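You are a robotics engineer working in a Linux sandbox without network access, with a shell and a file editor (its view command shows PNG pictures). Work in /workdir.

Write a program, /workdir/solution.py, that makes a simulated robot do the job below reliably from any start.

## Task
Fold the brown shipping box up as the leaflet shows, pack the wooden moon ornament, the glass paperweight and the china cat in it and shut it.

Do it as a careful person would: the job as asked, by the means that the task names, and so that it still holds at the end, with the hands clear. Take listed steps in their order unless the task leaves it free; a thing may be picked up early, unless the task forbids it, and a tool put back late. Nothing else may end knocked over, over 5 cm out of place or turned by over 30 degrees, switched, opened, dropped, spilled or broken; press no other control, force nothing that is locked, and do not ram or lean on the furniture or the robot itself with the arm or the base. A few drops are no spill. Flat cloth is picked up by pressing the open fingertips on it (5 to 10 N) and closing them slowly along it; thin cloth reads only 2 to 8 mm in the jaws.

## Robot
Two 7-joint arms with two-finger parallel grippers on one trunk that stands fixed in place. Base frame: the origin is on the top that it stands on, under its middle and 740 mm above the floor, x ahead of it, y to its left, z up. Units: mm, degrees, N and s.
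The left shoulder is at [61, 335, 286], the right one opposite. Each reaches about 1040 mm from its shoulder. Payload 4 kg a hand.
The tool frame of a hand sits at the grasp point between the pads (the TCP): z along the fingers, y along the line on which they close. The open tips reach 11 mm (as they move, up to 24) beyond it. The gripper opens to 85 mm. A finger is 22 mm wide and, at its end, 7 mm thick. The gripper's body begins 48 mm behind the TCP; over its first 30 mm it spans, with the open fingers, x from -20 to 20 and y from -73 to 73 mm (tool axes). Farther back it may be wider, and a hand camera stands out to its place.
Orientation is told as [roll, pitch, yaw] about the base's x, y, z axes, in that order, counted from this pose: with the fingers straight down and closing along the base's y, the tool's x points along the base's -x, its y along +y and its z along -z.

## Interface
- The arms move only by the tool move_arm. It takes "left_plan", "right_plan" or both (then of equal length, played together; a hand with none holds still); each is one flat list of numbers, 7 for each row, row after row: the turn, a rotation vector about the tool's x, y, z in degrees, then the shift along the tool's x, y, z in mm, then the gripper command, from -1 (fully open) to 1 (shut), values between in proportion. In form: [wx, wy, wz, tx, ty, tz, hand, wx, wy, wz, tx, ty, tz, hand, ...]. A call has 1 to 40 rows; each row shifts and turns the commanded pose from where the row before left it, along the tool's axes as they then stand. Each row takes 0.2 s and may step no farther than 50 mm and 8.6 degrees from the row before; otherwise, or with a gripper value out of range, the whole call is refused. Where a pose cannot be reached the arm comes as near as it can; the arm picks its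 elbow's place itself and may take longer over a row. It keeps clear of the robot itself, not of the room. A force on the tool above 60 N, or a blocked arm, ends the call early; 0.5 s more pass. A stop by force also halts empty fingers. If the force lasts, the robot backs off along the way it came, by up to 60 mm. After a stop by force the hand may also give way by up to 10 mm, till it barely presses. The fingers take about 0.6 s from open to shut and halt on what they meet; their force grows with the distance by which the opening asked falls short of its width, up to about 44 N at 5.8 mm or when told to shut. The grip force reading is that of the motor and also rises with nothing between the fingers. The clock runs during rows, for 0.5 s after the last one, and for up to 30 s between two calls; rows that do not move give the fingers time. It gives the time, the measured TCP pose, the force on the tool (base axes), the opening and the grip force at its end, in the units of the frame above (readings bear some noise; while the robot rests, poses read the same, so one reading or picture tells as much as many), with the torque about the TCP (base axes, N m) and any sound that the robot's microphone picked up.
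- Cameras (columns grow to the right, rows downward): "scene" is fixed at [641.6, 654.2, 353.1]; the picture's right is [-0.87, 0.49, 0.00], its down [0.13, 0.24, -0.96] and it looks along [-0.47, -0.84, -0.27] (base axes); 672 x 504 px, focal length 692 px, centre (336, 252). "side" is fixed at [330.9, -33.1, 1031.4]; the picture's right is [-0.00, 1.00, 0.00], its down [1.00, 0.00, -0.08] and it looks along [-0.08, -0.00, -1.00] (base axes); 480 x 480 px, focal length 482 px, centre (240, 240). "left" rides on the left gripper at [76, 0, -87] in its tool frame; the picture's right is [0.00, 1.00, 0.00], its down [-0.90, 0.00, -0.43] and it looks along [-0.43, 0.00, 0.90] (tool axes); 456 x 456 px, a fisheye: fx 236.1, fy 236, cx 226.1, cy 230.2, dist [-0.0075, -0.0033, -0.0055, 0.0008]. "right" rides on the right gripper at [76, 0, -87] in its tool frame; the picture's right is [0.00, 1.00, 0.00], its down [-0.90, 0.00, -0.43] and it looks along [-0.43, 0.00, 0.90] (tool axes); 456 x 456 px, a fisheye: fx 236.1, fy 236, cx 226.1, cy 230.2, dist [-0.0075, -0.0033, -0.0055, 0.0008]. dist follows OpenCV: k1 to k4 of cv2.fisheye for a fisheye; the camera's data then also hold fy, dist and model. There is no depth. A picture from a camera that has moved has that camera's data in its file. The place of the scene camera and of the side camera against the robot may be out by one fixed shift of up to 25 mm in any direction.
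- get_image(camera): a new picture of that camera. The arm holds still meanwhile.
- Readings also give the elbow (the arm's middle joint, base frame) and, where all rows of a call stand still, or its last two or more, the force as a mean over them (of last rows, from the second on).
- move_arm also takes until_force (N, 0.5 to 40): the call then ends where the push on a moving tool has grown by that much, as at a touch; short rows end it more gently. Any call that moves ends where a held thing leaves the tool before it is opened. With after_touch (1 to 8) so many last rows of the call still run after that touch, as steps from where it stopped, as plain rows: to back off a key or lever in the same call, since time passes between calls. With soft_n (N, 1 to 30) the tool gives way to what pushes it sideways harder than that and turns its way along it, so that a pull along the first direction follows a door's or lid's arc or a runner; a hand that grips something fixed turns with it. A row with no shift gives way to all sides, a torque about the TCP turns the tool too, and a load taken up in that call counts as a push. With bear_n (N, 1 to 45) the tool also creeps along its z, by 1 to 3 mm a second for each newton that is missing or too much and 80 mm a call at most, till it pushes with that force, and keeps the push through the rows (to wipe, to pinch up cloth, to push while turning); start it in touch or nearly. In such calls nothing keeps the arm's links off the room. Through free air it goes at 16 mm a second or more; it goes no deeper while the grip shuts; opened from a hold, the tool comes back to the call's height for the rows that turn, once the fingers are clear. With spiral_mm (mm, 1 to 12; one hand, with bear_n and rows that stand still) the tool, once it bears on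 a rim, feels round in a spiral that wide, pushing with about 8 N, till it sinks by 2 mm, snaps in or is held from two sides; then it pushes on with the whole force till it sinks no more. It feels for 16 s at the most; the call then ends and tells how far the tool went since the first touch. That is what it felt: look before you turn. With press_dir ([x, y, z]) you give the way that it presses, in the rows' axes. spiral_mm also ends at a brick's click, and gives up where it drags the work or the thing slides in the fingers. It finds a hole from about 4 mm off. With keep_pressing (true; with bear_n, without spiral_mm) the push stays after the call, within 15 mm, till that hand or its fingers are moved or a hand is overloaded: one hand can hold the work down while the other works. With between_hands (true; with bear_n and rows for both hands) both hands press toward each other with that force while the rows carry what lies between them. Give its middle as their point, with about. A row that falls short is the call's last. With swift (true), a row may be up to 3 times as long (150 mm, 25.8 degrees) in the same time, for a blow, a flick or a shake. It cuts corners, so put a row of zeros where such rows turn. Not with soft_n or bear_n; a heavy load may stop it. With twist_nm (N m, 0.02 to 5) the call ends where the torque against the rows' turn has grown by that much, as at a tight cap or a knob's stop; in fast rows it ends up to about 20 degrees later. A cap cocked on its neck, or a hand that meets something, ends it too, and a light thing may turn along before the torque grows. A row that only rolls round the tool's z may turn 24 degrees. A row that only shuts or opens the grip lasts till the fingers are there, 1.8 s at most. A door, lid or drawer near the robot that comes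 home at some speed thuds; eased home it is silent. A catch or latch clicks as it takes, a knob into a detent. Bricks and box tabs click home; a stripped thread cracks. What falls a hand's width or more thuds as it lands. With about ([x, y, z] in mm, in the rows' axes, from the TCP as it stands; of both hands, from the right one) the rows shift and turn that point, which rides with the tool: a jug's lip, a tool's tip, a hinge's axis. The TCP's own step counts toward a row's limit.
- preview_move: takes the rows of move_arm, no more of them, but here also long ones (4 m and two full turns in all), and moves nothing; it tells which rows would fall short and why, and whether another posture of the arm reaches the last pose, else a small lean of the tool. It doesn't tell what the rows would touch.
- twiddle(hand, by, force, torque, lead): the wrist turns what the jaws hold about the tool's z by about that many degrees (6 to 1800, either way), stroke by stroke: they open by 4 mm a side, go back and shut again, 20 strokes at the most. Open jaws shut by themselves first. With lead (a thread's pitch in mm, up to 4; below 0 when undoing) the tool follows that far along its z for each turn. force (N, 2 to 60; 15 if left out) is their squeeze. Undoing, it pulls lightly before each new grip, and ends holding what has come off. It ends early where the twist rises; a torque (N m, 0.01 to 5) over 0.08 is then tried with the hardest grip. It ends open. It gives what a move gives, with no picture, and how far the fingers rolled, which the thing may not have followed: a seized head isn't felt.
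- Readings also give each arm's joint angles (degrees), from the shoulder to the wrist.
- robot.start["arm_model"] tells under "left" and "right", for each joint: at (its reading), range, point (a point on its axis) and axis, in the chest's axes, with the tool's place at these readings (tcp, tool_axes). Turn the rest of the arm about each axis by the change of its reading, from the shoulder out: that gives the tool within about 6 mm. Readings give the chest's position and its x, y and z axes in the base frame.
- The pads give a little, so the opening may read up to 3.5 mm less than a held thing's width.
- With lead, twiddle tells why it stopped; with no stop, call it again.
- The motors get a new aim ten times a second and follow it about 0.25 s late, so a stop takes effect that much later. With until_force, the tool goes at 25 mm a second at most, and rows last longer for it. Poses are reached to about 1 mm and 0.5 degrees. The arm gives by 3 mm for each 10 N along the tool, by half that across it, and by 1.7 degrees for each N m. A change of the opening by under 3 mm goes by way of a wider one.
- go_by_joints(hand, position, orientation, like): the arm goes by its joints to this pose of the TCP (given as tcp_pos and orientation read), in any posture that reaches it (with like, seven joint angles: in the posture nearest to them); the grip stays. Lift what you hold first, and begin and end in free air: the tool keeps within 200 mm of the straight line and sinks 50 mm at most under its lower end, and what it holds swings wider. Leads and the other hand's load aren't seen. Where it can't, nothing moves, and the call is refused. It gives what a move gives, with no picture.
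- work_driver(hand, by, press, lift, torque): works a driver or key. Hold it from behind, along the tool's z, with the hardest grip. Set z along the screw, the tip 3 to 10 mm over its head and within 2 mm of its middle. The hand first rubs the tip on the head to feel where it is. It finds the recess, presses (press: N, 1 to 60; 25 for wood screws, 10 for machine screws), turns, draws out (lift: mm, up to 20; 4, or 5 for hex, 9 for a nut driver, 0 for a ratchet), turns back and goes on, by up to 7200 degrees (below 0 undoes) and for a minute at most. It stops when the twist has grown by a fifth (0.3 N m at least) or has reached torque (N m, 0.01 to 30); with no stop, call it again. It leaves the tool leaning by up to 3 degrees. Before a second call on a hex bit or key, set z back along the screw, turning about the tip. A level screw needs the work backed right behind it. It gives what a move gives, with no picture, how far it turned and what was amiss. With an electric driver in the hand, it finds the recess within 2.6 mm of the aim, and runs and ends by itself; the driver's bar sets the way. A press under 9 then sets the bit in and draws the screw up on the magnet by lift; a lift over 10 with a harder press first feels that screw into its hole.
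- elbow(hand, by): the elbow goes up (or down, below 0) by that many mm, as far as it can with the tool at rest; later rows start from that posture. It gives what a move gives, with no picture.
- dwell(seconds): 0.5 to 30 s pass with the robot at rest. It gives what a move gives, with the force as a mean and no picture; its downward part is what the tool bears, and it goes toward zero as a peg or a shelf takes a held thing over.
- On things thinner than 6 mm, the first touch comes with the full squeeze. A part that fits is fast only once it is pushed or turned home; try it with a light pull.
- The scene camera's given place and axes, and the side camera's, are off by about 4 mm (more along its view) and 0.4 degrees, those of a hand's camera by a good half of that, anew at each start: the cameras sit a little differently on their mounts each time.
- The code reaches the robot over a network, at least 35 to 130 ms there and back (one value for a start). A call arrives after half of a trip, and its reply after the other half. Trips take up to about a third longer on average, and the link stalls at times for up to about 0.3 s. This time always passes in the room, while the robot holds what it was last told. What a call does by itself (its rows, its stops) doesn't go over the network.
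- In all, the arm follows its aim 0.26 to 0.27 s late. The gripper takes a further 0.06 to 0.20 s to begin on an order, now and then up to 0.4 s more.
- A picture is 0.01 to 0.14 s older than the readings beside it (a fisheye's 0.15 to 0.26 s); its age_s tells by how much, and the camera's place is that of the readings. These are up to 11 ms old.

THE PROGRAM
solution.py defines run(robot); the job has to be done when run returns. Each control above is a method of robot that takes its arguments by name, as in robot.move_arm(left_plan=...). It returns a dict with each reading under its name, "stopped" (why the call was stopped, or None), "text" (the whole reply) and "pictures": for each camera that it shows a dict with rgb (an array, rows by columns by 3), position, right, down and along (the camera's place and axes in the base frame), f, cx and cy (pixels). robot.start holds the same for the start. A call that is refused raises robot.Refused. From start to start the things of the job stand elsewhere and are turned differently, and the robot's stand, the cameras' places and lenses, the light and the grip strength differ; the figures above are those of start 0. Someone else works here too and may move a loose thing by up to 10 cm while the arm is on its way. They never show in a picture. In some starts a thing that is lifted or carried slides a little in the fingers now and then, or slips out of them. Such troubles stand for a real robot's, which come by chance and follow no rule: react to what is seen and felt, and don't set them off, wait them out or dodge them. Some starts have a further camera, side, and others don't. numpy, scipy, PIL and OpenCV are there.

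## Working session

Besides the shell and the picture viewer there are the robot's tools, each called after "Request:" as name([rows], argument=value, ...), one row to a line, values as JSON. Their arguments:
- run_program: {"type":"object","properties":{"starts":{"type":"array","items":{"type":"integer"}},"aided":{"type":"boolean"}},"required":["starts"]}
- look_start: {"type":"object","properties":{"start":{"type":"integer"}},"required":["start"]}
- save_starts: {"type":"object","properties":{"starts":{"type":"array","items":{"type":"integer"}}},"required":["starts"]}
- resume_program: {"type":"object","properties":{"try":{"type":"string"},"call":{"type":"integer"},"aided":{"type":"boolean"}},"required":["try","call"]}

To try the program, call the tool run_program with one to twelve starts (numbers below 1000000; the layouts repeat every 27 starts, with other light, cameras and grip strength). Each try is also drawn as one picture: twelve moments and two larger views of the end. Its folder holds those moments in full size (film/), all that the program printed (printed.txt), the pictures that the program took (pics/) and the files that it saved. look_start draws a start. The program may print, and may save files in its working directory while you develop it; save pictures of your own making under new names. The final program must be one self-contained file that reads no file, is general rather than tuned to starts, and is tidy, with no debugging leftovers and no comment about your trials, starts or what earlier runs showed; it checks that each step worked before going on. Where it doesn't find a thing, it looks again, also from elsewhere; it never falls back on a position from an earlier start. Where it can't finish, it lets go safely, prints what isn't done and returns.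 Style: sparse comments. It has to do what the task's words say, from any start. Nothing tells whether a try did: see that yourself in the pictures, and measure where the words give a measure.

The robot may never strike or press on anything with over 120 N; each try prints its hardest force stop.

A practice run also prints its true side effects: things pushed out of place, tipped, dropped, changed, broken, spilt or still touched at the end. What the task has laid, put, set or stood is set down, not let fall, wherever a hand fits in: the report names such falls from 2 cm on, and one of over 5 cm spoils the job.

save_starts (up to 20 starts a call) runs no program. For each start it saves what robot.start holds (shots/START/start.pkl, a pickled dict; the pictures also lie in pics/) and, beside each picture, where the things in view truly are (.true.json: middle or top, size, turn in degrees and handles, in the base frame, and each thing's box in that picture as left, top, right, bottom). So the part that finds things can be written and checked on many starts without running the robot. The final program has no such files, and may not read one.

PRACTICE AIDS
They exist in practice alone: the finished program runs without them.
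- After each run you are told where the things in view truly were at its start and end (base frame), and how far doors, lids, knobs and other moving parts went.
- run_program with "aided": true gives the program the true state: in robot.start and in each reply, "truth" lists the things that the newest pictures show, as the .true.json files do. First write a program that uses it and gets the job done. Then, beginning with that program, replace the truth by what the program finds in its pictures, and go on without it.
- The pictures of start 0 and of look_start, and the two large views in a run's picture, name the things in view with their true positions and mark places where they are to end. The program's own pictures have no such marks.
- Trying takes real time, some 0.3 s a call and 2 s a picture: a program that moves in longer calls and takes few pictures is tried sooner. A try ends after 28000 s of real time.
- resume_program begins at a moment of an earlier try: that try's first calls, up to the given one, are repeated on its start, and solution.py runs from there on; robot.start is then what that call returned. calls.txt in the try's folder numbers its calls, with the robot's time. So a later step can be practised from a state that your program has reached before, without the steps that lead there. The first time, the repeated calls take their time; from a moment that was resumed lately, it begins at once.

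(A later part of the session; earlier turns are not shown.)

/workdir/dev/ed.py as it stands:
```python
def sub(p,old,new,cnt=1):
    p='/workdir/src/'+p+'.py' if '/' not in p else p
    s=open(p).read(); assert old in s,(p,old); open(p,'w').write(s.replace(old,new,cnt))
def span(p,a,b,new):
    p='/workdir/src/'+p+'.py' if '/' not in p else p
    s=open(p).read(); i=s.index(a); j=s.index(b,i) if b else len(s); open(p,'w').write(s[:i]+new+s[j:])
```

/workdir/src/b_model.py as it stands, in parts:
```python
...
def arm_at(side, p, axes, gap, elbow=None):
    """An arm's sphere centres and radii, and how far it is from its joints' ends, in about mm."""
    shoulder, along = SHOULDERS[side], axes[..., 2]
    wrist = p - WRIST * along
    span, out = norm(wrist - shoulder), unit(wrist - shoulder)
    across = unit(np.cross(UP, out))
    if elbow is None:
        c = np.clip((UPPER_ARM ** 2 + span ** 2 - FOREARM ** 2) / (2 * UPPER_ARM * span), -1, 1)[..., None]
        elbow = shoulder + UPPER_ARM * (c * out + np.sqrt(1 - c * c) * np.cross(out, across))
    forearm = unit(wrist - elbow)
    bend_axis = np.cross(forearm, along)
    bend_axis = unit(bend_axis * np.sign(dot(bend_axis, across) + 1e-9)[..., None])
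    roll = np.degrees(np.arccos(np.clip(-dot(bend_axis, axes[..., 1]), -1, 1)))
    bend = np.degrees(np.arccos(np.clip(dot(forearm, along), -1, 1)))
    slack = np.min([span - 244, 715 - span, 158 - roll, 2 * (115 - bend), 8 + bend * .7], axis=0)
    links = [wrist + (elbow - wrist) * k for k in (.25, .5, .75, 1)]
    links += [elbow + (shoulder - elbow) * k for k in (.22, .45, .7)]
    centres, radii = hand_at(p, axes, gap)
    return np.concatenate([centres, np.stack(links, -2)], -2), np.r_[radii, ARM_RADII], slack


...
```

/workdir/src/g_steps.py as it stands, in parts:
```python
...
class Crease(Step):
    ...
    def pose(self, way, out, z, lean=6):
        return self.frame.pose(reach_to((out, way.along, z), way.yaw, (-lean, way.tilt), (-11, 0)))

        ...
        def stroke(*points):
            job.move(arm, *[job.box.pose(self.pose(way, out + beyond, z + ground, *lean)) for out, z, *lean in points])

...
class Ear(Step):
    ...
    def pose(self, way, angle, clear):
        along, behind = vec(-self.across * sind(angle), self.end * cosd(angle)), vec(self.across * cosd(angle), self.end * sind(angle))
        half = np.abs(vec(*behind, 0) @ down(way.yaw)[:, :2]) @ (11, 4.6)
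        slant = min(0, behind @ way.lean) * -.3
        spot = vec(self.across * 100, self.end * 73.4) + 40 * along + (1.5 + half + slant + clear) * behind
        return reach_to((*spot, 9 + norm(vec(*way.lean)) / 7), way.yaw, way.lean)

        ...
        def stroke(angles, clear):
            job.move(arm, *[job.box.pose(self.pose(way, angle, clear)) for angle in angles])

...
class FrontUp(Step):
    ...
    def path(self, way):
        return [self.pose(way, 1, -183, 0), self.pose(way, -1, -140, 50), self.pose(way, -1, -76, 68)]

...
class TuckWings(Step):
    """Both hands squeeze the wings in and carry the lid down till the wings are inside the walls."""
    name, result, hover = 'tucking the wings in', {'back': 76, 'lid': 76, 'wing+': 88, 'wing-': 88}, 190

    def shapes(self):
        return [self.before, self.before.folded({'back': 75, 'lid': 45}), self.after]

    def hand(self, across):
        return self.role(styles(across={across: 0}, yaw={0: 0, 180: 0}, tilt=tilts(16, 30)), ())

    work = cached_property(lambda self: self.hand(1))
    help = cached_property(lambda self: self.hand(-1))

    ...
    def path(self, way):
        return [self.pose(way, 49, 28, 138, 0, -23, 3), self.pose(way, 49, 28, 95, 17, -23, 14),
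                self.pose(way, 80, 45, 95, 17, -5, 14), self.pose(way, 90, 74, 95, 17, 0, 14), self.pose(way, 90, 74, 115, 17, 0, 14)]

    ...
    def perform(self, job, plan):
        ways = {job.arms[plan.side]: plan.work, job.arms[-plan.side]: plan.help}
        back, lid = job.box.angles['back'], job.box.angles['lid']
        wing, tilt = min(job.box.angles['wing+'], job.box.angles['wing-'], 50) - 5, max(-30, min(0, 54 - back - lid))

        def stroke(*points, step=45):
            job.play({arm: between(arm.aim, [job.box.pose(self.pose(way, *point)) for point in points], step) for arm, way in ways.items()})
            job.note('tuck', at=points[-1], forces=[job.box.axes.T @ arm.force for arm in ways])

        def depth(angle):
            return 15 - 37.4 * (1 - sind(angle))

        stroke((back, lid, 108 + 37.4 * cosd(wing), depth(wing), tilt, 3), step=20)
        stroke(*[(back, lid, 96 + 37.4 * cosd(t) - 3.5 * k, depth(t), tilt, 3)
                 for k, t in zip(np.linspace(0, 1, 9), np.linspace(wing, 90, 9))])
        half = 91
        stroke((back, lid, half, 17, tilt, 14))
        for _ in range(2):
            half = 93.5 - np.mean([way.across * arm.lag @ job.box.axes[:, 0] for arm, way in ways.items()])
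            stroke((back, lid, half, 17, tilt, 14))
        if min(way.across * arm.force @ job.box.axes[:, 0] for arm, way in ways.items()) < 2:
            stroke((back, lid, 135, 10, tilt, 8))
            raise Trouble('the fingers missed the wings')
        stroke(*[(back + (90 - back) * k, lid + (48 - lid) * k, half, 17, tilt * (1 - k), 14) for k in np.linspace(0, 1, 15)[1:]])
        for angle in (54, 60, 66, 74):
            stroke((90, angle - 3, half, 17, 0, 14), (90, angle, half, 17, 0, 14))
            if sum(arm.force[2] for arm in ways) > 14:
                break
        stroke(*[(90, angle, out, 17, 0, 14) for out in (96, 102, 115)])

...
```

```bash
cd /workdir/dev; cat > e.py <<'E'
from ed import *
sub('g_steps',"return [self.pose(way, 1, -183, 0), self.pose(way, -1, -140, 50), self.pose(way, -1, -76, 68)]",
 "return [self.pose(way, 1, -183, 0, -1, 4), self.pose(way, 1, -163, 18, 8, 2), self.pose(way, -1, -140, 50), self.pose(way, -1, -76, 68)]")
sub('g_steps',"""        return [self.pose(way, 49, 28, 138, 0, -23, 3), self.pose(way, 49, 28, 95, 17, -23, 14),""",
"""        return [self.pose(way, 47, 26, 138, 0, self.TILT, 3), self.pose(way, 47, 26, 92, 17, self.TILT, 14),""")
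sub('g_steps',"""{'back': 76, 'lid': 76, 'wing+': 88, 'wing-': 88}, 190
""","""{'back': 76, 'lid': 76, 'wing+': 88, 'wing-': 88}, 190
    TILT = -20
""")
sub('g_steps',"- 5, max(-30, min(0, 54 - back - lid))","- 5, self.TILT")
sub('b_model',"span - 244,","span - 251,")
E
python3 e.py; grep -h "DONE creasing the lid" ../runs/07[56]*/log.txt | sed -E 's/TRUE.*//; s/.*(BW=[0-9]+).*(LID=[0-9]+).*/\1 \2/' | tr '\n' ';'; cat mk.sh; cat ../build.py
```

```text
BW=50 LID=23;BW=48 LID=25;BW=46 LID=29;BW=50 LID=22;BW=48 LID=26;BW=49 LID=25;BW=47 LID=26;BW=49 LID=24;BW=48 LID=26;BW=47 LID=27;BW=47 LID=26;BW=49 LID=26;BW=45 LID=29;BW=48 LID=25;BW=48 LID=26;BW=51 LID=21;BW=43 LID=32;BW=47 LID=26;BW=49 LID=24;BW=46 LID=28;# usage: mk.sh starts... ; runs the dry run on two CPUs
cd /workdir/dev; export OMP_NUM_THREADS=1 OPENBLAS_NUM_THREADS=1
echo "$@" | tr ' ' '\n' | xargs -P2 -I{} sh -c 'timeout 500 python3 -u mock.py {} > /tmp/mock{}.txt 2>&1'
for s in "$@"; do grep -v ' ()$' /tmp/mock$s.txt | sed 's/^options //; s/folding the //; s/creasing the //' | cut -c1-170 | uniq; done
"""python3 build.py [dev] -> solution.py"""
import sys, glob
text = '\n\n'.join(open(f).read().rstrip('\n') + '\n' for f in sorted(glob.glob('/workdir/src/*.py')))
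for extra in sys.argv[1:]:
    text += open(f'/workdir/dev/{extra}.py').read()
open('/workdir/solution.py', 'w').write(text)
compile(text, 'solution.py', 'exec')
print(len(text.split('\n')), 'lines')
```

```bash
cd /workdir/dev; cat > e.py <<'E'
from ed import *
span('g_steps',"        back, lid = job.box.angles['back'], job.box.angles['lid']\n","\n        def stroke(*points, step=45):",
"""        back, lid, tilt = job.box.angles['back'], job.box.angles['lid'], self.TILT
        wing = min(job.box.angles['wing+'], job.box.angles['wing-'], 50) - 5
""")
E
cat ed.py; python3 e.py; grep -n -A9 "ways = {job.arms\[plan.side\]" ../src/g_steps.py; cd ..; python3 build.py patch
```

```text
def sub(p,old,new,cnt=1):
    p='/workdir/src/'+p+'.py' if '/' not in p else p
    s=open(p).read(); assert old in s,(p,old); open(p,'w').write(s.replace(old,new,cnt))
def span(p,a,b,new):
    p='/workdir/src/'+p+'.py' if '/' not in p else p
    s=open(p).read(); i=s.index(a); j=s.index(b,i) if b else len(s); open(p,'w').write(s[:i]+new+s[j:])
694:        ways = {job.arms[plan.side]: plan.work, job.arms[-plan.side]: plan.help}
695-        back, lid, tilt = job.box.angles['back'], job.box.angles['lid'], self.TILT
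696-        wing = min(job.box.angles['wing+'], job.box.angles['wing-'], 50) - 5
697-
698-        def stroke(*points, step=45):
699-            job.play({arm: between(arm.aim, [job.box.pose(self.pose(way, *point)) for point in points], step) for arm, way in ways.items()})
700-            job.note('tuck', at=points[-1], forces=[job.box.axes.T @ arm.force for arm in ways])
701-
702-        def depth(angle):
703-            return 15 - 37.4 * (1 - sind(angle))
2412 lines
```

Request:
run_program(starts=[85,86,87,88,89,90,91,92,93,94,95,96], aided=true)

```text
start 85: the program ran to its end; ended at 1267 s after 776 calls; force stops 0; side effects: none; picture: runs/077_start85/film.png
truly, at the start (base frame, mm): brown shipping box middle [154.0, 132.0, 2.0], turned -10.0 degrees; wooden moon ornament middle [91.0, 579.0, 14.0], turned 130.0 degrees; brown shipping box inside top [155.0, 133.0, 3.0], turned -10.0 degrees; glass paperweight middle [19.0, 476.0, 16.0], turned 49.0 degrees; china cat middle [206.0, 512.0, 14.0], turned -51.0 degrees; brown shipping box right side middle [274.0, 111.0, 2.0], turned to 0.0 degrees (shut 90.0, open 0.0); brown shipping box right front ear middle [257.0, 11.0, 2.0], turned to -0.0 degrees (shut 90.0, open 0.0); brown shipping box right back ear middle [290.0, 209.0, 2.0], turned to 0.0 degrees (shut 90.0, open 0.0); brown shipping box front wall middle [138.0, 34.0, 2.0], turned to -0.0 degrees (shut 90.0, open 0.0); brown shipping box wall top middle [133.0, 8.0, 2.0], turned to -0.0 degrees (shut 90.0, open 0.0); brown shipping box right lid wing middle [297.0, 307.0, 2.0], turned to 0.0 degrees (shut 90.0, open 0.0); brown shipping box inner wall middle [129.0, -17.0, 2.0], turned to 0.0 degrees (shut 90.0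, open 0.0); brown shipping box back wall middle [171.0, 230.0, 2.0], turned to -0.0 degrees (shut 90.0, open 0.0); brown shipping box lid flap middle [201.0, 411.0, 2.0], turned to 0.0 degrees (shut 90.0, open 0.0); brown shipping box lid middle [186.0, 322.0, 2.0], turned to 0.0 degrees (shut 90.0, open 0.0); brown shipping box left side middle [34.0, 152.0, 2.0], turned to 0.0 degrees (shut 90.0, open 0.0)
truly, at the end (base frame, mm): brown shipping box middle [186.0, 214.0, 2.0], turned -124.0 degrees; wooden moon ornament middle [203.0, 267.0, 17.0], turned 145.0 degrees; brown shipping box inside top [187.0, 213.0, 3.0], turned -124.0 degrees; china cat middle [212.0, 197.0, 17.0], turned -126.0 degrees; brown shipping box left back ear middle [288.0, 233.0, 24.0], turned to 90.0 degrees (shut 90.0, open 0.0); brown shipping box back wall middle [249.0, 171.0, 24.0], turned to 90.5 degrees (shut 90.0, open 0.0); brown shipping box lid middle [189.0, 211.0, 44.0], turned to 91.4 degrees (shut 90.0, open 0.0); brown shipping box right back ear middle [204.0, 112.0, 24.0], turned to 90.0 degrees (shut 90.0, open 0.0); brown shipping box left lid wing middle [241.0, 291.0, 27.0], turned to 87.6 degrees (shut 90.0, open 0.0); brown shipping box left side middle [242.0, 296.0, 24.0], turned to 89.8 degrees (shut 90.0, open 0.0); brown shipping box wall top middle [125.0, 255.0, 46.0], turned to 94.8 degrees (shut 90.0, open 0.0); brown shipping box right lid wing middle [134.0, 134.0, 27.0], turned to 87.6 degrees (shut 90.0, open 0.0); brown shipping box right side middle [130.0, 132.0, 24.0], turned to 89.8 degrees (shut 90.0, open 0.0); brown shipping box lid flap middle [133.0, 250.0, 24.0], turned to 98.4 degrees (shut 90.0, open 0.0); brown shipping box left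 front ear middle [165.0, 313.0, 24.0], turned to 89.6 degrees (shut 90.0, open 0.0); brown shipping box inner wall middle [128.0, 253.0, 24.0], turned to 84.3 degrees (shut 90.0, open 0.0)
truly, parts that move: brown shipping box right side turns from 90 (shut) to 0 (open) degrees: 0 at the start, 0 to 154.1 on the way, 89.8 at the end; brown shipping box right front ear turns from 90 (shut) to 0 (open) degrees: -0 at the start, -57.3 to 148.3 on the way, 89.6 at the end; brown shipping box right back ear turns from 90 (shut) to 0 (open) degrees: 0 at the start, -57.3 to 158.1 on the way, 90 at the end; brown shipping box front wall turns from 90 (shut) to 0 (open) degrees: -0 at the start, -0.1 to 90.6 on the way, 89.4 at the end; brown shipping box wall top turns from 90 (shut) to 0 (open) degrees: -0 at the start, -0.3 to 97 on the way, 94.8 at the end; brown shipping box right lid wing turns from 90 (shut) to 0 (open) degrees: 0 at the start, 0 to 100.7 on the way, 87.6 at the end; brown shipping box inner wall turns from 90 (shut) to 0 (open) degrees: 0 at the start, 0 to 109.2 on the way, 84.3 at the end; brown shipping box back wall turns from 90 (shut) to 0 (open) degrees: -0 at the start, -0.5 to 90.6 on the way, 90.5 at the end
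While packing the wooden moon ornament: it was moved.
The box is folded, packed and shut.

start 86: the program ran to its end; ended at 1134 s after 718 calls; force stops 0; side effects: none; picture: runs/077_start86/film.png
truly, at the start (base frame, mm): brown shipping box middle [116.0, -145.0, 2.0], turned -179.0 degrees; wooden moon ornament middle [243.0, -515.0, 14.0], turned -164.0 degrees; brown shipping box inside top [116.0, -147.0, 3.0], turned -179.0 degrees; glass paperweight middle [32.0, -686.0, 16.0], turned -61.0 degrees; china cat middle [43.0, -596.0, 14.0], turned -55.0 degrees; leaflet middle [461.0, -280.0, 133.0], turned -102.0 degrees; brown shipping box left lid wing middle [230.0, -340.0, 2.0], turned to 0.0 degrees (shut 90.0, open 0.0); brown shipping box left front ear middle [236.0, -42.0, 2.0], turned to -0.0 degrees (shut 90.0, open 0.0)
truly, at the end (base frame, mm): brown shipping box middle [313.0, 154.0, 2.0], turned 162.0 degrees; brown shipping box inside top [312.0, 152.0, 3.0], turned 162.0 degrees; glass paperweight middle [266.0, 186.0, 19.0], turned 78.0 degrees; china cat middle [304.0, 123.0, 17.0], turned 155.0 degrees; brown shipping box wall top middle [335.0, 224.0, 47.0], turned to 85.7 degrees (shut 90.0, open 0.0); brown shipping box lid middle [311.0, 149.0, 43.0], turned to 92.5 degrees (shut 90.0, open 0.0); leaflet middle [461.0, -280.0, 133.0], turned -102.0 degrees; brown shipping box inner wall middle [334.0, 220.0, 25.0], turned to 93.3 degrees (shut 90.0, open 0.0); brown shipping box front wall middle [336.0, 227.0, 24.0], turned to 89.4 degrees (shut 90.0, open 0.0); brown shipping box lid flap middle [331.0, 213.0, 22.0], turned to 101.7 degrees (shut 90.0, open 0.0); brown shipping box left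 front ear middle [402.0, 202.0, 24.0], turned to 89.6 degrees (shut 90.0, open 0.0); brown shipping box left lid wing middle [402.0, 122.0, 26.0], turned to 87.6 degrees (shut 90.0, open 0.0); brown shipping box left side middle [407.0, 124.0, 24.0], turned to 89.9 degrees (shut 90.0, open 0.0); brown shipping box right front ear middle [268.0, 245.0, 24.0], turned to 89.6 degrees (shut 90.0, open 0.0); brown shipping box back wall middle [289.0, 81.0, 24.0], turned to 90.4 degrees (shut 90.0, open 0.0); brown shipping box right lid wing middle [221.0, 180.0, 26.0], turned to 87.6 degrees (shut 90.0, open 0.0)
truly, parts that move: brown shipping box left lid wing turns from 90 (shut) to 0 (open) degrees: 0 at the start, 0 to 102.8 on the way, 87.6 at the end; brown shipping box left front ear turns from 90 (shut) to 0 (open) degrees: -0 at the start, -54.3 to 151.1 on the way, 89.6 at the end; brown shipping box left back ear turns from 90 (shut) to 0 (open) degrees: 0 at the start, -54.3 to 157.8 on the way, 90.2 at the end; brown shipping box left side turns from 90 (shut) to 0 (open) degrees: 0 at the start, 0 to 153.3 on the way, 89.9 at the end; brown shipping box back wall turns from 90 (shut) to 0 (open) degrees: -0 at the start, -0.3 to 90.4 on the way, 90.4 at the end; brown shipping box front wall turns from 90 (shut) to 0 (open) degrees: -0 at the start, -0 to 90.7 on the way, 89.4 at the end; brown shipping box wall top turns from 90 (shut) to 0 (open) degrees: -0 at the start, -0.2 to 94 on the way, 85.7 at the end; brown shipping box inner wall turns from 90 (shut) to 0 (open) degrees: 0 at the start, 0 to 109.7 on the way, 93.3 at the end
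The box is folded, packed and shut.

start 87: the program ran to its end; ended at 1417 s after 818 calls; force stops 1, the hardest at 60 N; side effects: none; picture: runs/077_start87/film.png
truly, at the start (base frame, mm): brown shipping box middle [251.0, 250.0, 2.0], turned -177.0 degrees; wooden moon ornament middle [255.0, -220.0, 14.0], turned -137.0 degrees; brown shipping box inside top [251.0, 248.0, 3.0], turned -177.0 degrees; glass paperweight middle [101.0, -130.0, 16.0], turned -104.0 degrees; china cat middle [-6.0, -211.0, 14.0], turned 166.0 degrees; leaflet middle [503.0, 151.0, 133.0], turned -94.0 degrees; brown shipping box left side middle [372.0, 256.0, 2.0], turned to 0.0 degrees (shut 90.0, open 0.0); brown shipping box left back ear middle [377.0, 158.0, 2.0], turned to 0.0 degrees (shut 90.0, open 0.0); brown shipping box left front ear middle [366.0, 358.0, 2.0], turned to -0.0 degrees (shut 90.0, open 0.0); brown shipping box back wall middle [256.0, 151.0, 2.0], turned to -0.0 degrees (shut 90.0, open 0.0); brown shipping box left lid wing middle [373.0, 60.0, 2.0], turned to 0.0 degrees (shut 90.0, open 0.0); brown shipping box lid flap middle [266.0, -33.0, 2.0], turned to 0.0 degrees (shut 90.0, open 0.0); brown shipping box front wall middle [245.0, 349.0, 2.0], turned to -0.0 degrees (shut 90.0, open 0.0); brown shipping box lid middle [261.0, 57.0, 2.0], turned to 0.0 degrees (shut 90.0, open 0.0); brown shipping box wall top middle [244.0, 375.0, 2.0], turned to -0.0 degrees (shut 90.0, open 0.0); brown shipping box inner wall middle [242.0, 400.0, 2.0], turned to 0.0 degrees (shut 90.0, open 0.0)
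truly, at the end (base frame, mm): brown shipping box middle [277.0, 422.0, 2.0], turned 121.0 degrees; wooden moon ornament middle [321.0, 384.0, 17.0], turned -59.0 degrees; brown shipping box inside top [275.0, 421.0, 3.0], turned 121.0 degrees; glass paperweight middle [264.0, 477.0, 19.0], turned 123.0 degrees; china cat middle [246.0, 405.0, 17.0], turned 85.0 degrees; leaflet middle [503.0, 151.0, 133.0], turned -94.0 degrees; brown shipping box left lid wing middle [323.0, 339.0, 26.0], turned to 87.6 degrees (shut 90.0, open 0.0); brown shipping box left side middle [328.0, 337.0, 24.0], turned to 89.6 degrees (shut 90.0, open 0.0); brown shipping box left back ear middle [252.0, 321.0, 24.0], turned to 89.9 degrees (shut 90.0, open 0.0); brown shipping box lid middle [273.0, 419.0, 43.0], turned to 92.4 degrees (shut 90.0, open 0.0); brown shipping box left front ear middle [376.0, 399.0, 24.0], turned to 89.6 degrees (shut 90.0, open 0.0); brown shipping box back wall middle [211.0, 382.0, 24.0], turned to 90.4 degrees (shut 90.0, open 0.0); wide tower middle [195.0, -420.0, 47.0], turned -90.0 degrees; brown shipping box wall top middle [340.0, 460.0, 47.0], turned to 88.8 degrees (shut 90.0, open 0.0); brown shipping box lid flap middle [330.0, 454.0, 22.0], turned to 99.1 degrees (shut 90.0, open 0.0); brown shipping box inner wall middle [336.0, 458.0, 25.0], turned to 90.3 degrees (shut 90.0, open 0.0)
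truly, parts that move: brown shipping box left side turns from 90 (shut) to 0 (open) degrees: 0 at the start, 0 to 155.2 on the way, 89.6 at the end; brown shipping box left back ear turns from 90 (shut) to 0 (open) degrees: 0 at the start, -60.8 to 150.8 on the way, 89.9 at the end; brown shipping box left front ear turns from 90 (shut) to 0 (open) degrees: -0 at the start, -60.9 to 149.4 on the way, 89.6 at the end; brown shipping box back wall turns from 90 (shut) to 0 (open) degrees: -0 at the start, -0.3 to 90.6 on the way, 90.4 at the end; brown shipping box left lid wing turns from 90 (shut) to 0 (open) degrees: 0 at the start, 0 to 93.3 on the way, 87.6 at the end; brown shipping box lid flap turns from 90 (shut) to 0 (open) degrees: 0 at the start, 0 to 170.2 on the way, 99.1 at the end; brown shipping box front wall turns from 90 (shut) to 0 (open) degrees: -0 at the start, -0 to 91.4 on the way, 89.3 at the end; brown shipping box lid turns from 90 (shut) to 0 (open) degrees: 0 at the start, -0.8 to 92.4 on the way, 92.4 at the end
While folding the right side up: stopped in row 6 (right hand): the force on the tool passed its limit at 60 N (the readings are from after the stop); the commanded pose is now the measured one.
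While locking the front: the inner wall would not come to the front.
While locking the front: the inner wall would not come to the front.
While locking the front: the inner wall would not come to the front.
While locking the front: the inner wall would not come to the front.
The box is folded, packed and shut.

start 88: the program ran to its end; ended at 1574 s after 1040 calls; force stops 0; side effects: none; picture: runs/077_start88/film.png
truly, at the start (base frame, mm): brown shipping box middle [95.0, -178.0, 2.0], turned -172.0 degrees; wooden moon ornament middle [90.0, -566.0, 14.0], turned 3.0 degrees; brown shipping box inside top [95.0, -179.0, 3.0], turned -172.0 degrees; glass paperweight middle [257.0, -647.0, 16.0], turned -28.0 degrees; china cat middle [47.0, -660.0, 14.0], turned -49.0 degrees; leaflet middle [400.0, -162.0, 133.0], turned -93.0 degrees; wide tower middle [195.0, -820.0, 47.0], turned -90.0 degrees; model tree middle [115.0, -820.0, 22.0], turned -90.0 degrees; tall tower middle [275.0, -895.0, 39.0], turned -90.0 degrees; short tower middle [195.0, -895.0, 28.0], turned -90.0 degrees; large dome middle [115.0, -895.0, 30.0], turned -90.0 degrees; brown shipping box left front ear middle [201.0, -60.0, 2.0], turned to -0.0 degrees (shut 90.0, open 0.0); large dome middle [115.0, -970.0, 30.0], turned -90.0 degrees; brown shipping box left side middle [215.0, -160.0, 2.0], turned to 0.0 degrees (shut 90.0, open 0.0); small dome middle [35.0, -895.0, 26.0], turned -90.0 degrees; small dome middle [35.0, -970.0, 26.0], turned -90.0 degrees
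truly, at the end (base frame, mm): brown shipping box middle [327.0, 239.0, 2.0], turned -176.0 degrees; wooden moon ornament middle [384.0, 262.0, 17.0], turned 94.0 degrees; brown shipping box inside top [327.0, 237.0, 3.0], turned -176.0 degrees; glass paperweight middle [276.0, 253.0, 19.0], turned -24.0 degrees; china cat middle [327.0, 209.0, 17.0], turned -89.0 degrees; leaflet middle [400.0, -162.0, 133.0], turned -93.0 degrees; brown shipping box lid middle [327.0, 233.0, 43.0], turned to 93.1 degrees (shut 90.0, open 0.0); brown shipping box back wall middle [332.0, 162.0, 24.0], turned to 89.7 degrees (shut 90.0, open 0.0); brown shipping box right back ear middle [258.0, 161.0, 24.0], turned to 90.4 degrees (shut 90.0, open 0.0); brown shipping box wall top middle [322.0, 312.0, 47.0], turned to 87.8 degrees (shut 90.0, open 0.0); brown shipping box left back ear middle [405.0, 170.0, 24.0], turned to 90.5 degrees (shut 90.0, open 0.0); brown shipping box right lid wing middle [232.0, 229.0, 26.0], turned to 87.6 degrees (shut 90.0, open 0.0); brown shipping box left lid wing middle [422.0, 241.0, 26.0], turned to 87.6 degrees (shut 90.0, open 0.0); brown shipping box right side middle [228.0, 232.0, 24.0], turned to 89.6 degrees (shut 90.0, open 0.0); brown shipping box left side middle [426.0, 245.0, 24.0], turned to 90.0 degrees (shut 90.0, open 0.0); brown shipping box inner wall middle [322.0, 308.0, 25.0], turned to 91.3 degrees (shut 90.0, open 0.0)
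truly, parts that move: brown shipping box left front ear turns from 90 (shut) to 0 (open) degrees: -0 at the start, -55.4 to 159.7 on the way, 89.6 at the end; brown shipping box left side turns from 90 (shut) to 0 (open) degrees: 0 at the start, 0 to 153.6 on the way, 90 at the end; brown shipping box left lid wing turns from 90 (shut) to 0 (open) degrees: 0 at the start, 0 to 102.9 on the way, 87.6 at the end; brown shipping box lid flap turns from 90 (shut) to 0 (open) degrees: 0 at the start, 0 to 172 on the way, 98.3 at the end; brown shipping box lid turns from 90 (shut) to 0 (open) degrees: 0 at the start, -0.7 to 93.1 on the way, 93.1 at the end; brown shipping box left back ear turns from 90 (shut) to 0 (open) degrees: 0 at the start, -55.3 to 158.6 on the way, 90.5 at the end; brown shipping box back wall turns from 90 (shut) to 0 (open) degrees: -0 at the start, -0.6 to 90.6 on the way, 89.7 at the end; brown shipping box front wall turns from 90 (shut) to 0 (open) degrees: -0 at the start, -0.1 to 90.9 on the way, 89.3 at the end
Looking again, as a finger came down on the wall.
The box is folded, packed and shut.

start 89: the program ran to its end; ended at 1570 s after 910 calls; force stops 0; side effects: none; picture: runs/077_start89/film.png
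truly, at the start (base frame, mm): brown shipping box middle [30.0, 165.0, 2.0], turned 175.0 degrees; wooden moon ornament middle [168.0, -156.0, 14.0], turned -3.0 degrees; brown shipping box inside top [30.0, 163.0, 3.0], turned 175.0 degrees; glass paperweight middle [27.0, -187.0, 16.0], turned 34.0 degrees; china cat middle [242.0, -130.0, 14.0], turned -100.0 degrees; leaflet middle [376.0, 149.0, 133.0], turned -100.0 degrees; brown shipping box left side middle [151.0, 154.0, 2.0], turned to 0.0 degrees (shut 90.0, open 0.0); brown shipping box left front ear middle [160.0, 255.0, 2.0], turned to -0.0 degrees (shut 90.0, open 0.0); brown shipping box left lid wing middle [123.0, -41.0, 2.0], turned to 0.0 degrees (shut 90.0, open 0.0); brown shipping box left back ear middle [142.0, 56.0, 2.0], turned to 0.0 degrees (shut 90.0, open 0.0)
truly, at the end (base frame, mm): brown shipping box middle [215.0, -174.0, 2.0], turned 128.0 degrees; wooden moon ornament middle [263.0, -207.0, 17.0], turned -142.0 degrees; brown shipping box inside top [213.0, -175.0, 3.0], turned 128.0 degrees; glass paperweight middle [196.0, -121.0, 19.0], turned -55.0 degrees; china cat middle [192.0, -191.0, 17.0], turned -62.0 degrees; leaflet middle [376.0, 149.0, 133.0], turned -100.0 degrees; brown shipping box wall top middle [273.0, -129.0, 47.0], turned to 85.4 degrees (shut 90.0, open 0.0); brown shipping box left front ear middle [316.0, -184.0, 24.0], turned to 89.6 degrees (shut 90.0, open 0.0); brown shipping box lid middle [210.0, -177.0, 43.0], turned to 93.2 degrees (shut 90.0, open 0.0); brown shipping box inner wall middle [270.0, -131.0, 25.0], turned to 93.7 degrees (shut 90.0, open 0.0); brown shipping box front wall middle [275.0, -127.0, 24.0], turned to 89.4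 degrees (shut 90.0, open 0.0); brown shipping box lid flap middle [263.0, -136.0, 21.0], turned to 101.8 degrees (shut 90.0, open 0.0); brown shipping box left lid wing middle [271.0, -251.0, 26.0], turned to 87.6 degrees (shut 90.0, open 0.0); brown shipping box left side middle [276.0, -252.0, 24.0], turned to 89.8 degrees (shut 90.0, open 0.0); brown shipping box right front ear middle [229.0, -73.0, 24.0], turned to 89.6 degrees (shut 90.0, open 0.0); brown shipping box left back ear middle [202.0, -277.0, 24.0], turned to 89.6 degrees (shut 90.0, open 0.0)
truly, parts that move: brown shipping box left side turns from 90 (shut) to 0 (open) degrees: 0 at the start, 0 to 154.1 on the way, 89.8 at the end; brown shipping box left front ear turns from 90 (shut) to 0 (open) degrees: -0 at the start, -57.3 to 150.8 on the way, 89.6 at the end; brown shipping box left lid wing turns from 90 (shut) to 0 (open) degrees: 0 at the start, 0 to 107 on the way, 87.6 at the end; brown shipping box left back ear turns from 90 (shut) to 0 (open) degrees: 0 at the start, -57.3 to 150.8 on the way, 89.6 at the end; brown shipping box lid flap turns from 90 (shut) to 0 (open) degrees: 0 at the start, 0 to 172 on the way, 101.8 at the end; brown shipping box lid turns from 90 (shut) to 0 (open) degrees: 0 at the start, -0.8 to 93.2 on the way, 93.2 at the end; brown shipping box back wall turns from 90 (shut) to 0 (open) degrees: -0 at the start, -0.2 to 89.8 on the way, 89.8 at the end; brown shipping box right lid wing turns from 90 (shut) to 0 (open) degrees: 0 at the start, 0 to 95.8 on the way, 87.6 at the end
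While packing the wooden moon ornament: it was moved.
The box is folded, packed and shut.

start 90: the program ran to its end; ended at 1152 s after 722 calls; force stops 0; side effects: none; picture: runs/077_start90/film.png
truly, at the start (base frame, mm): brown shipping box middle [189.0, 147.0, 2.0], turned -19.0 degrees; wooden moon ornament middle [40.0, 613.0, 14.0], turned 53.0 degrees; brown shipping box inside top [189.0, 148.0, 3.0], turned -19.0 degrees; glass paperweight middle [227.0, 727.0, 16.0], turned -92.0 degrees; china cat middle [152.0, 585.0, 14.0], turned -78.0 degrees; brown shipping box right front ear middle [271.0, 11.0, 2.0], turned to -0.0 degrees (shut 90.0, open 0.0); brown shipping box right side middle [304.0, 107.0, 2.0], turned to 0.0 degrees (shut 90.0, open 0.0); brown shipping box right back ear middle [336.0, 201.0, 2.0], turned to 0.0 degrees (shut 90.0, open 0.0); wide tower middle [105.0, 820.0, 47.0], turned 90.0 degrees; brown shipping box front wall middle [157.0, 53.0, 2.0], turned to -0.0 degrees (shut 90.0, open 0.0); brown shipping box wall top middle [148.0, 28.0, 2.0], turned to -0.0 degrees (shut 90.0, open 0.0); brown shipping box inner wall middle [140.0, 4.0, 2.0], turned to 0.0 degrees (shut 90.0, open 0.0); model tree middle [185.0, 820.0, 22.0], turned 90.0 degrees; tall tower middle [25.0, 895.0, 39.0], turned 90.0 degrees; brown shipping box back wall middle [221.0, 241.0, 2.0], turned to -0.0 degrees (shut 90.0, open 0.0); short tower middle [105.0, 895.0, 28.0], turned 90.0 degrees
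truly, at the end (base frame, mm): brown shipping box middle [271.0, 27.0, 2.0], turned 1.0 degrees; wooden moon ornament middle [216.0, 9.0, 17.0], turned 1.0 degrees; brown shipping box inside top [271.0, 29.0, 3.0], turned 1.0 degrees; glass paperweight middle [329.0, 11.0, 19.0], turned -80.0 degrees; china cat middle [268.0, 60.0, 17.0], turned 165.0 degrees; brown shipping box wall top middle [272.0, -46.0, 47.0], turned to 84.1 degrees (shut 90.0, open 0.0); brown shipping box right back ear middle [344.0, 102.0, 24.0], turned to 89.8 degrees (shut 90.0, open 0.0); brown shipping box back wall middle [270.0, 104.0, 24.0], turned to 90.4 degrees (shut 90.0, open 0.0); brown shipping box lid middle [271.0, 32.0, 43.0], turned to 92.4 degrees (shut 90.0, open 0.0); brown shipping box right front ear middle [343.0, -45.0, 24.0], turned to 89.6 degrees (shut 90.0, open 0.0); brown shipping box front wall middle [272.0, -50.0, 24.0], turned to 89.4 degrees (shut 90.0, open 0.0); brown shipping box inner wall middle [272.0, -42.0, 25.0], turned to 94.9 degrees (shut 90.0, open 0.0); brown shipping box right lid wing middle [366.0, 31.0, 26.0], turned to 87.6 degrees (shut 90.0, open 0.0); brown shipping box right side middle [370.0, 29.0, 24.0], turned to 89.4 degrees (shut 90.0, open 0.0); brown shipping box left back ear middle [196.0, 100.0, 24.0], turned to 89.8 degrees (shut 90.0, open 0.0); brown shipping box lid flap middle [272.0, -35.0, 22.0], turned to 101.8 degrees (shut 90.0, open 0.0)
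truly, parts that move: brown shipping box right front ear turns from 90 (shut) to 0 (open) degrees: -0 at the start, -47.5 to 147.6 on the way, 89.6 at the end; brown shipping box right side turns from 90 (shut) to 0 (open) degrees: 0 at the start, 0 to 151.3 on the way, 89.4 at the end; brown shipping box right back ear turns from 90 (shut) to 0 (open) degrees: 0 at the start, -47.5 to 151.9 on the way, 89.8 at the end; brown shipping box front wall turns from 90 (shut) to 0 (open) degrees: -0 at the start, -0.3 to 90.7 on the way, 89.4 at the end; brown shipping box wall top turns from 90 (shut) to 0 (open) degrees: -0 at the start, -0.2 to 94 on the way, 84.1 at the end; brown shipping box inner wall turns from 90 (shut) to 0 (open) degrees: 0 at the start, 0 to 109.3 on the way, 94.9 at the end; brown shipping box back wall turns from 90 (shut) to 0 (open) degrees: -0 at the start, -0.3 to 90.6 on the way, 90.4 at the end; brown shipping box lid flap turns from 90 (shut) to 0 (open) degrees: 0 at the start, 0 to 172 on the way, 101.8 at the end
While packing the wooden moon ornament: stopped in row 2 (left hand): the held thing left the tool; the commanded pose is now the measured one.
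The box is folded, packed and shut.

start 91: the program ran to its end; ended at 1508 s after 939 calls; force stops 0; side effects: none; picture: runs/077_start91/film.png
truly, at the start (base frame, mm): brown shipping box middle [60.0, -170.0, 2.0], turned -166.0 degrees; wooden moon ornament middle [203.0, -507.0, 14.0], turned 47.0 degrees; brown shipping box inside top [60.0, -171.0, 3.0], turned -166.0 degrees; glass paperweight middle [90.0, -595.0, 16.0], turned 66.0 degrees; china cat middle [-12.0, -582.0, 14.0], turned 134.0 degrees; leaflet middle [389.0, -129.0, 133.0], turned -77.0 degrees; brown shipping box left front ear middle [154.0, -42.0, 2.0], turned to -0.0 degrees (shut 90.0, open 0.0); brown shipping box left side middle [178.0, -141.0, 2.0], turned to 0.0 degrees (shut 90.0, open 0.0); brown shipping box left back ear middle [201.0, -237.0, 2.0], turned to 0.0 degrees (shut 90.0, open 0.0); brown shipping box front wall middle [36.0, -73.0, 2.0], turned to -0.0 degrees (shut 90.0, open 0.0); brown shipping box left lid wing middle [215.0, -334.0, 2.0], turned to 0.0 degrees (shut 90.0, open 0.0); brown shipping box wall top middle [30.0, -48.0, 2.0], turned to -0.0 degrees (shut 90.0, open 0.0); brown shipping box inner wall middle [24.0, -23.0, 2.0], turned to 0.0 degrees (shut 90.0, open 0.0); brown shipping box lid flap middle [127.0, -444.0, 2.0], turned to 0.0 degrees (shut 90.0, open 0.0); leaflet middle [424.0, -910.0, 133.0], turned -90.0 degrees
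truly, at the end (base frame, mm): brown shipping box middle [280.0, 249.0, 2.0], turned -169.0 degrees; wooden moon ornament middle [331.0, 275.0, 17.0], turned 100.0 degrees; brown shipping box inside top [281.0, 247.0, 3.0], turned -169.0 degrees; glass paperweight middle [228.0, 255.0, 19.0], turned 91.0 degrees; china cat middle [287.0, 218.0, 17.0], turned 90.0 degrees; leaflet middle [389.0, -129.0, 133.0], turned -77.0 degrees; brown shipping box lid middle [281.0, 244.0, 43.0], turned to 92.4 degrees (shut 90.0, open 0.0); brown shipping box back wall middle [295.0, 174.0, 24.0], turned to 90.5 degrees (shut 90.0, open 0.0); brown shipping box left back ear middle [367.0, 191.0, 24.0], turned to 90.0 degrees (shut 90.0, open 0.0); brown shipping box left lid wing middle [374.0, 265.0, 26.0], turned to 87.6 degrees (shut 90.0, open 0.0); brown shipping box right back ear middle [222.0, 163.0, 24.0], turned to 90.0 degrees (shut 90.0, open 0.0); brown shipping box left side middle [377.0, 268.0, 24.0], turned to 89.9 degrees (shut 90.0, open 0.0); brown shipping box wall top middle [266.0, 321.0, 46.0], turned to 93.2 degrees (shut 90.0, open 0.0); brown shipping box right lid wing middle [187.0, 228.0, 26.0], turned to 87.6 degrees (shut 90.0, open 0.0); brown shipping box right side middle [183.0, 229.0, 24.0], turned to 89.8 degrees (shut 90.0, open 0.0); brown shipping box lid flap middle [268.0, 310.0, 22.0], turned to 100.6 degrees (shut 90.0, open 0.0)
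truly, parts that move: brown shipping box left front ear turns from 90 (shut) to 0 (open) degrees: -0 at the start, -50.4 to 170.2 on the way, 89.6 at the end; brown shipping box left side turns from 90 (shut) to 0 (open) degrees: 0 at the start, 0 to 152.1 on the way, 89.9 at the end; brown shipping box left back ear turns from 90 (shut) to 0 (open) degrees: 0 at the start, -50.3 to 150.5 on the way, 90 at the end; brown shipping box front wall turns from 90 (shut) to 0 (open) degrees: -0 at the start, -0.1 to 91.1 on the way, 89.4 at the end; brown shipping box left lid wing turns from 90 (shut) to 0 (open) degrees: 0 at the start, 0 to 107.9 on the way, 87.6 at the end; brown shipping box wall top turns from 90 (shut) to 0 (open) degrees: -0 at the start, -0.1 to 94.8 on the way, 93.2 at the end; brown shipping box inner wall turns from 90 (shut) to 0 (open) degrees: 0 at the start, 0 to 109.7 on the way, 85.9 at the end; brown shipping box lid flap turns from 90 (shut) to 0 (open) degrees: 0 at the start, 0 to 170.3 on the way, 100.6 at the end
Looking again, as a finger came down on the wall.
The box is folded, packed and shut.

start 92: the program ran to its end; ended at 1336 s after 928 calls; force stops 0; side effects: none; picture: runs/077_start92/film.png
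truly, at the start (base frame, mm): brown shipping box middle [145.0, 152.0, 2.0], turned 9.0 degrees; wooden moon ornament middle [3.0, 560.0, 14.0], turned 106.0 degrees; brown shipping box inside top [144.0, 154.0, 3.0], turned 9.0 degrees; glass paperweight middle [175.0, 494.0, 16.0], turned -104.0 degrees; china cat middle [152.0, 636.0, 14.0], turned 42.0 degrees; wide tower middle [5.0, 820.0, 47.0], turned 90.0 degrees; model tree middle [85.0, 820.0, 22.0], turned 90.0 degrees; large dome middle [85.0, 895.0, 30.0], turned 90.0 degrees; short tower middle [5.0, 895.0, 28.0], turned 90.0 degrees; small dome middle [165.0, 895.0, 26.0], turned 90.0 degrees; tall tower middle [-75.0, 895.0, 39.0], turned 90.0 degrees; large dome middle [85.0, 970.0, 30.0], turned 90.0 degrees; small dome middle [165.0, 970.0, 26.0], turned 90.0 degrees; brown shipping box right front ear middle [280.0, 70.0, 2.0], turned to -0.0 degrees (shut 90.0, open 0.0); brown shipping box right side middle [265.0, 171.0, 2.0], turned to 0.0 degrees (shut 90.0, open 0.0); brown shipping box inner wall middle [168.0, 4.0, 2.0], turned to 0.0 degrees (shut 90.0, open 0.0)
truly, at the end (base frame, mm): brown shipping box middle [185.0, 145.0, 2.0], turned 51.0 degrees; wooden moon ornament middle [165.0, 91.0, 17.0], turned 50.0 degrees; brown shipping box inside top [184.0, 146.0, 3.0], turned 51.0 degrees; glass paperweight middle [235.0, 179.0, 19.0], turned -104.0 degrees; china cat middle [161.0, 163.0, 17.0], turned 39.0 degrees; brown shipping box wall top middle [242.0, 98.0, 47.0], turned to 89.5 degrees (shut 90.0, open 0.0); brown shipping box right front ear middle [287.0, 153.0, 24.0], turned to 89.6 degrees (shut 90.0, open 0.0); brown shipping box right lid wing middle [244.0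, 220.0, 26.0], turned to 87.6 degrees (shut 90.0, open 0.0); brown shipping box right side middle [248.0, 221.0, 24.0], turned to 89.9 degrees (shut 90.0, open 0.0); brown shipping box lid middle [181.0, 148.0, 44.0], turned to 92.3 degrees (shut 90.0, open 0.0); brown shipping box front wall middle [245.0, 96.0, 24.0], turned to 89.3 degrees (shut 90.0, open 0.0); brown shipping box inner wall middle [239.0, 101.0, 25.0], turned to 89.6 degrees (shut 90.0, open 0.0); brown shipping box lid flap middle [234.0, 105.0, 23.0], turned to 98.9 degrees (shut 90.0, open 0.0); brown shipping box right back ear middle [175.0, 249.0, 24.0], turned to 89.6 degrees (shut 90.0, open 0.0); brown shipping box left front ear middle [197.0, 44.0, 24.0], turned to 89.6 degrees (shut 90.0, open 0.0); brown shipping box back wall middle [126.0, 194.0, 24.0], turned to 90.0 degrees (shut 90.0, open 0.0)
truly, parts that move: brown shipping box right front ear turns from 90 (shut) to 0 (open) degrees: -0 at the start, -61.9 to 153.7 on the way, 89.6 at the end; brown shipping box right side turns from 90 (shut) to 0 (open) degrees: 0 at the start, 0 to 155.5 on the way, 89.9 at the end; brown shipping box inner wall turns from 90 (shut) to 0 (open) degrees: 0 at the start, 0 to 109.5 on the way, 89.6 at the end; brown shipping box right lid wing turns from 90 (shut) to 0 (open) degrees: 0 at the start, 0 to 102.4 on the way, 87.6 at the end; brown shipping box lid flap turns from 90 (shut) to 0 (open) degrees: 0 at the start, 0 to 170.5 on the way, 98.9 at the end; brown shipping box lid turns from 90 (shut) to 0 (open) degrees: 0 at the start, -0.8 to 92.3 on the way, 92.3 at the end; brown shipping box right back ear turns from 90 (shut) to 0 (open) degrees: 0 at the start, -61.8 to 151.3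 on the way, 89.6 at the end; brown shipping box back wall turns from 90 (shut) to 0 (open) degrees: -0 at the start, -1.5 to 90.6 on the way, 90 at the end
The box is folded, packed and shut.

start 93: the program ran to its end; ended at 1769 s after 1208 calls; force stops 0; side effects: none; picture: runs/077_start93/film.png
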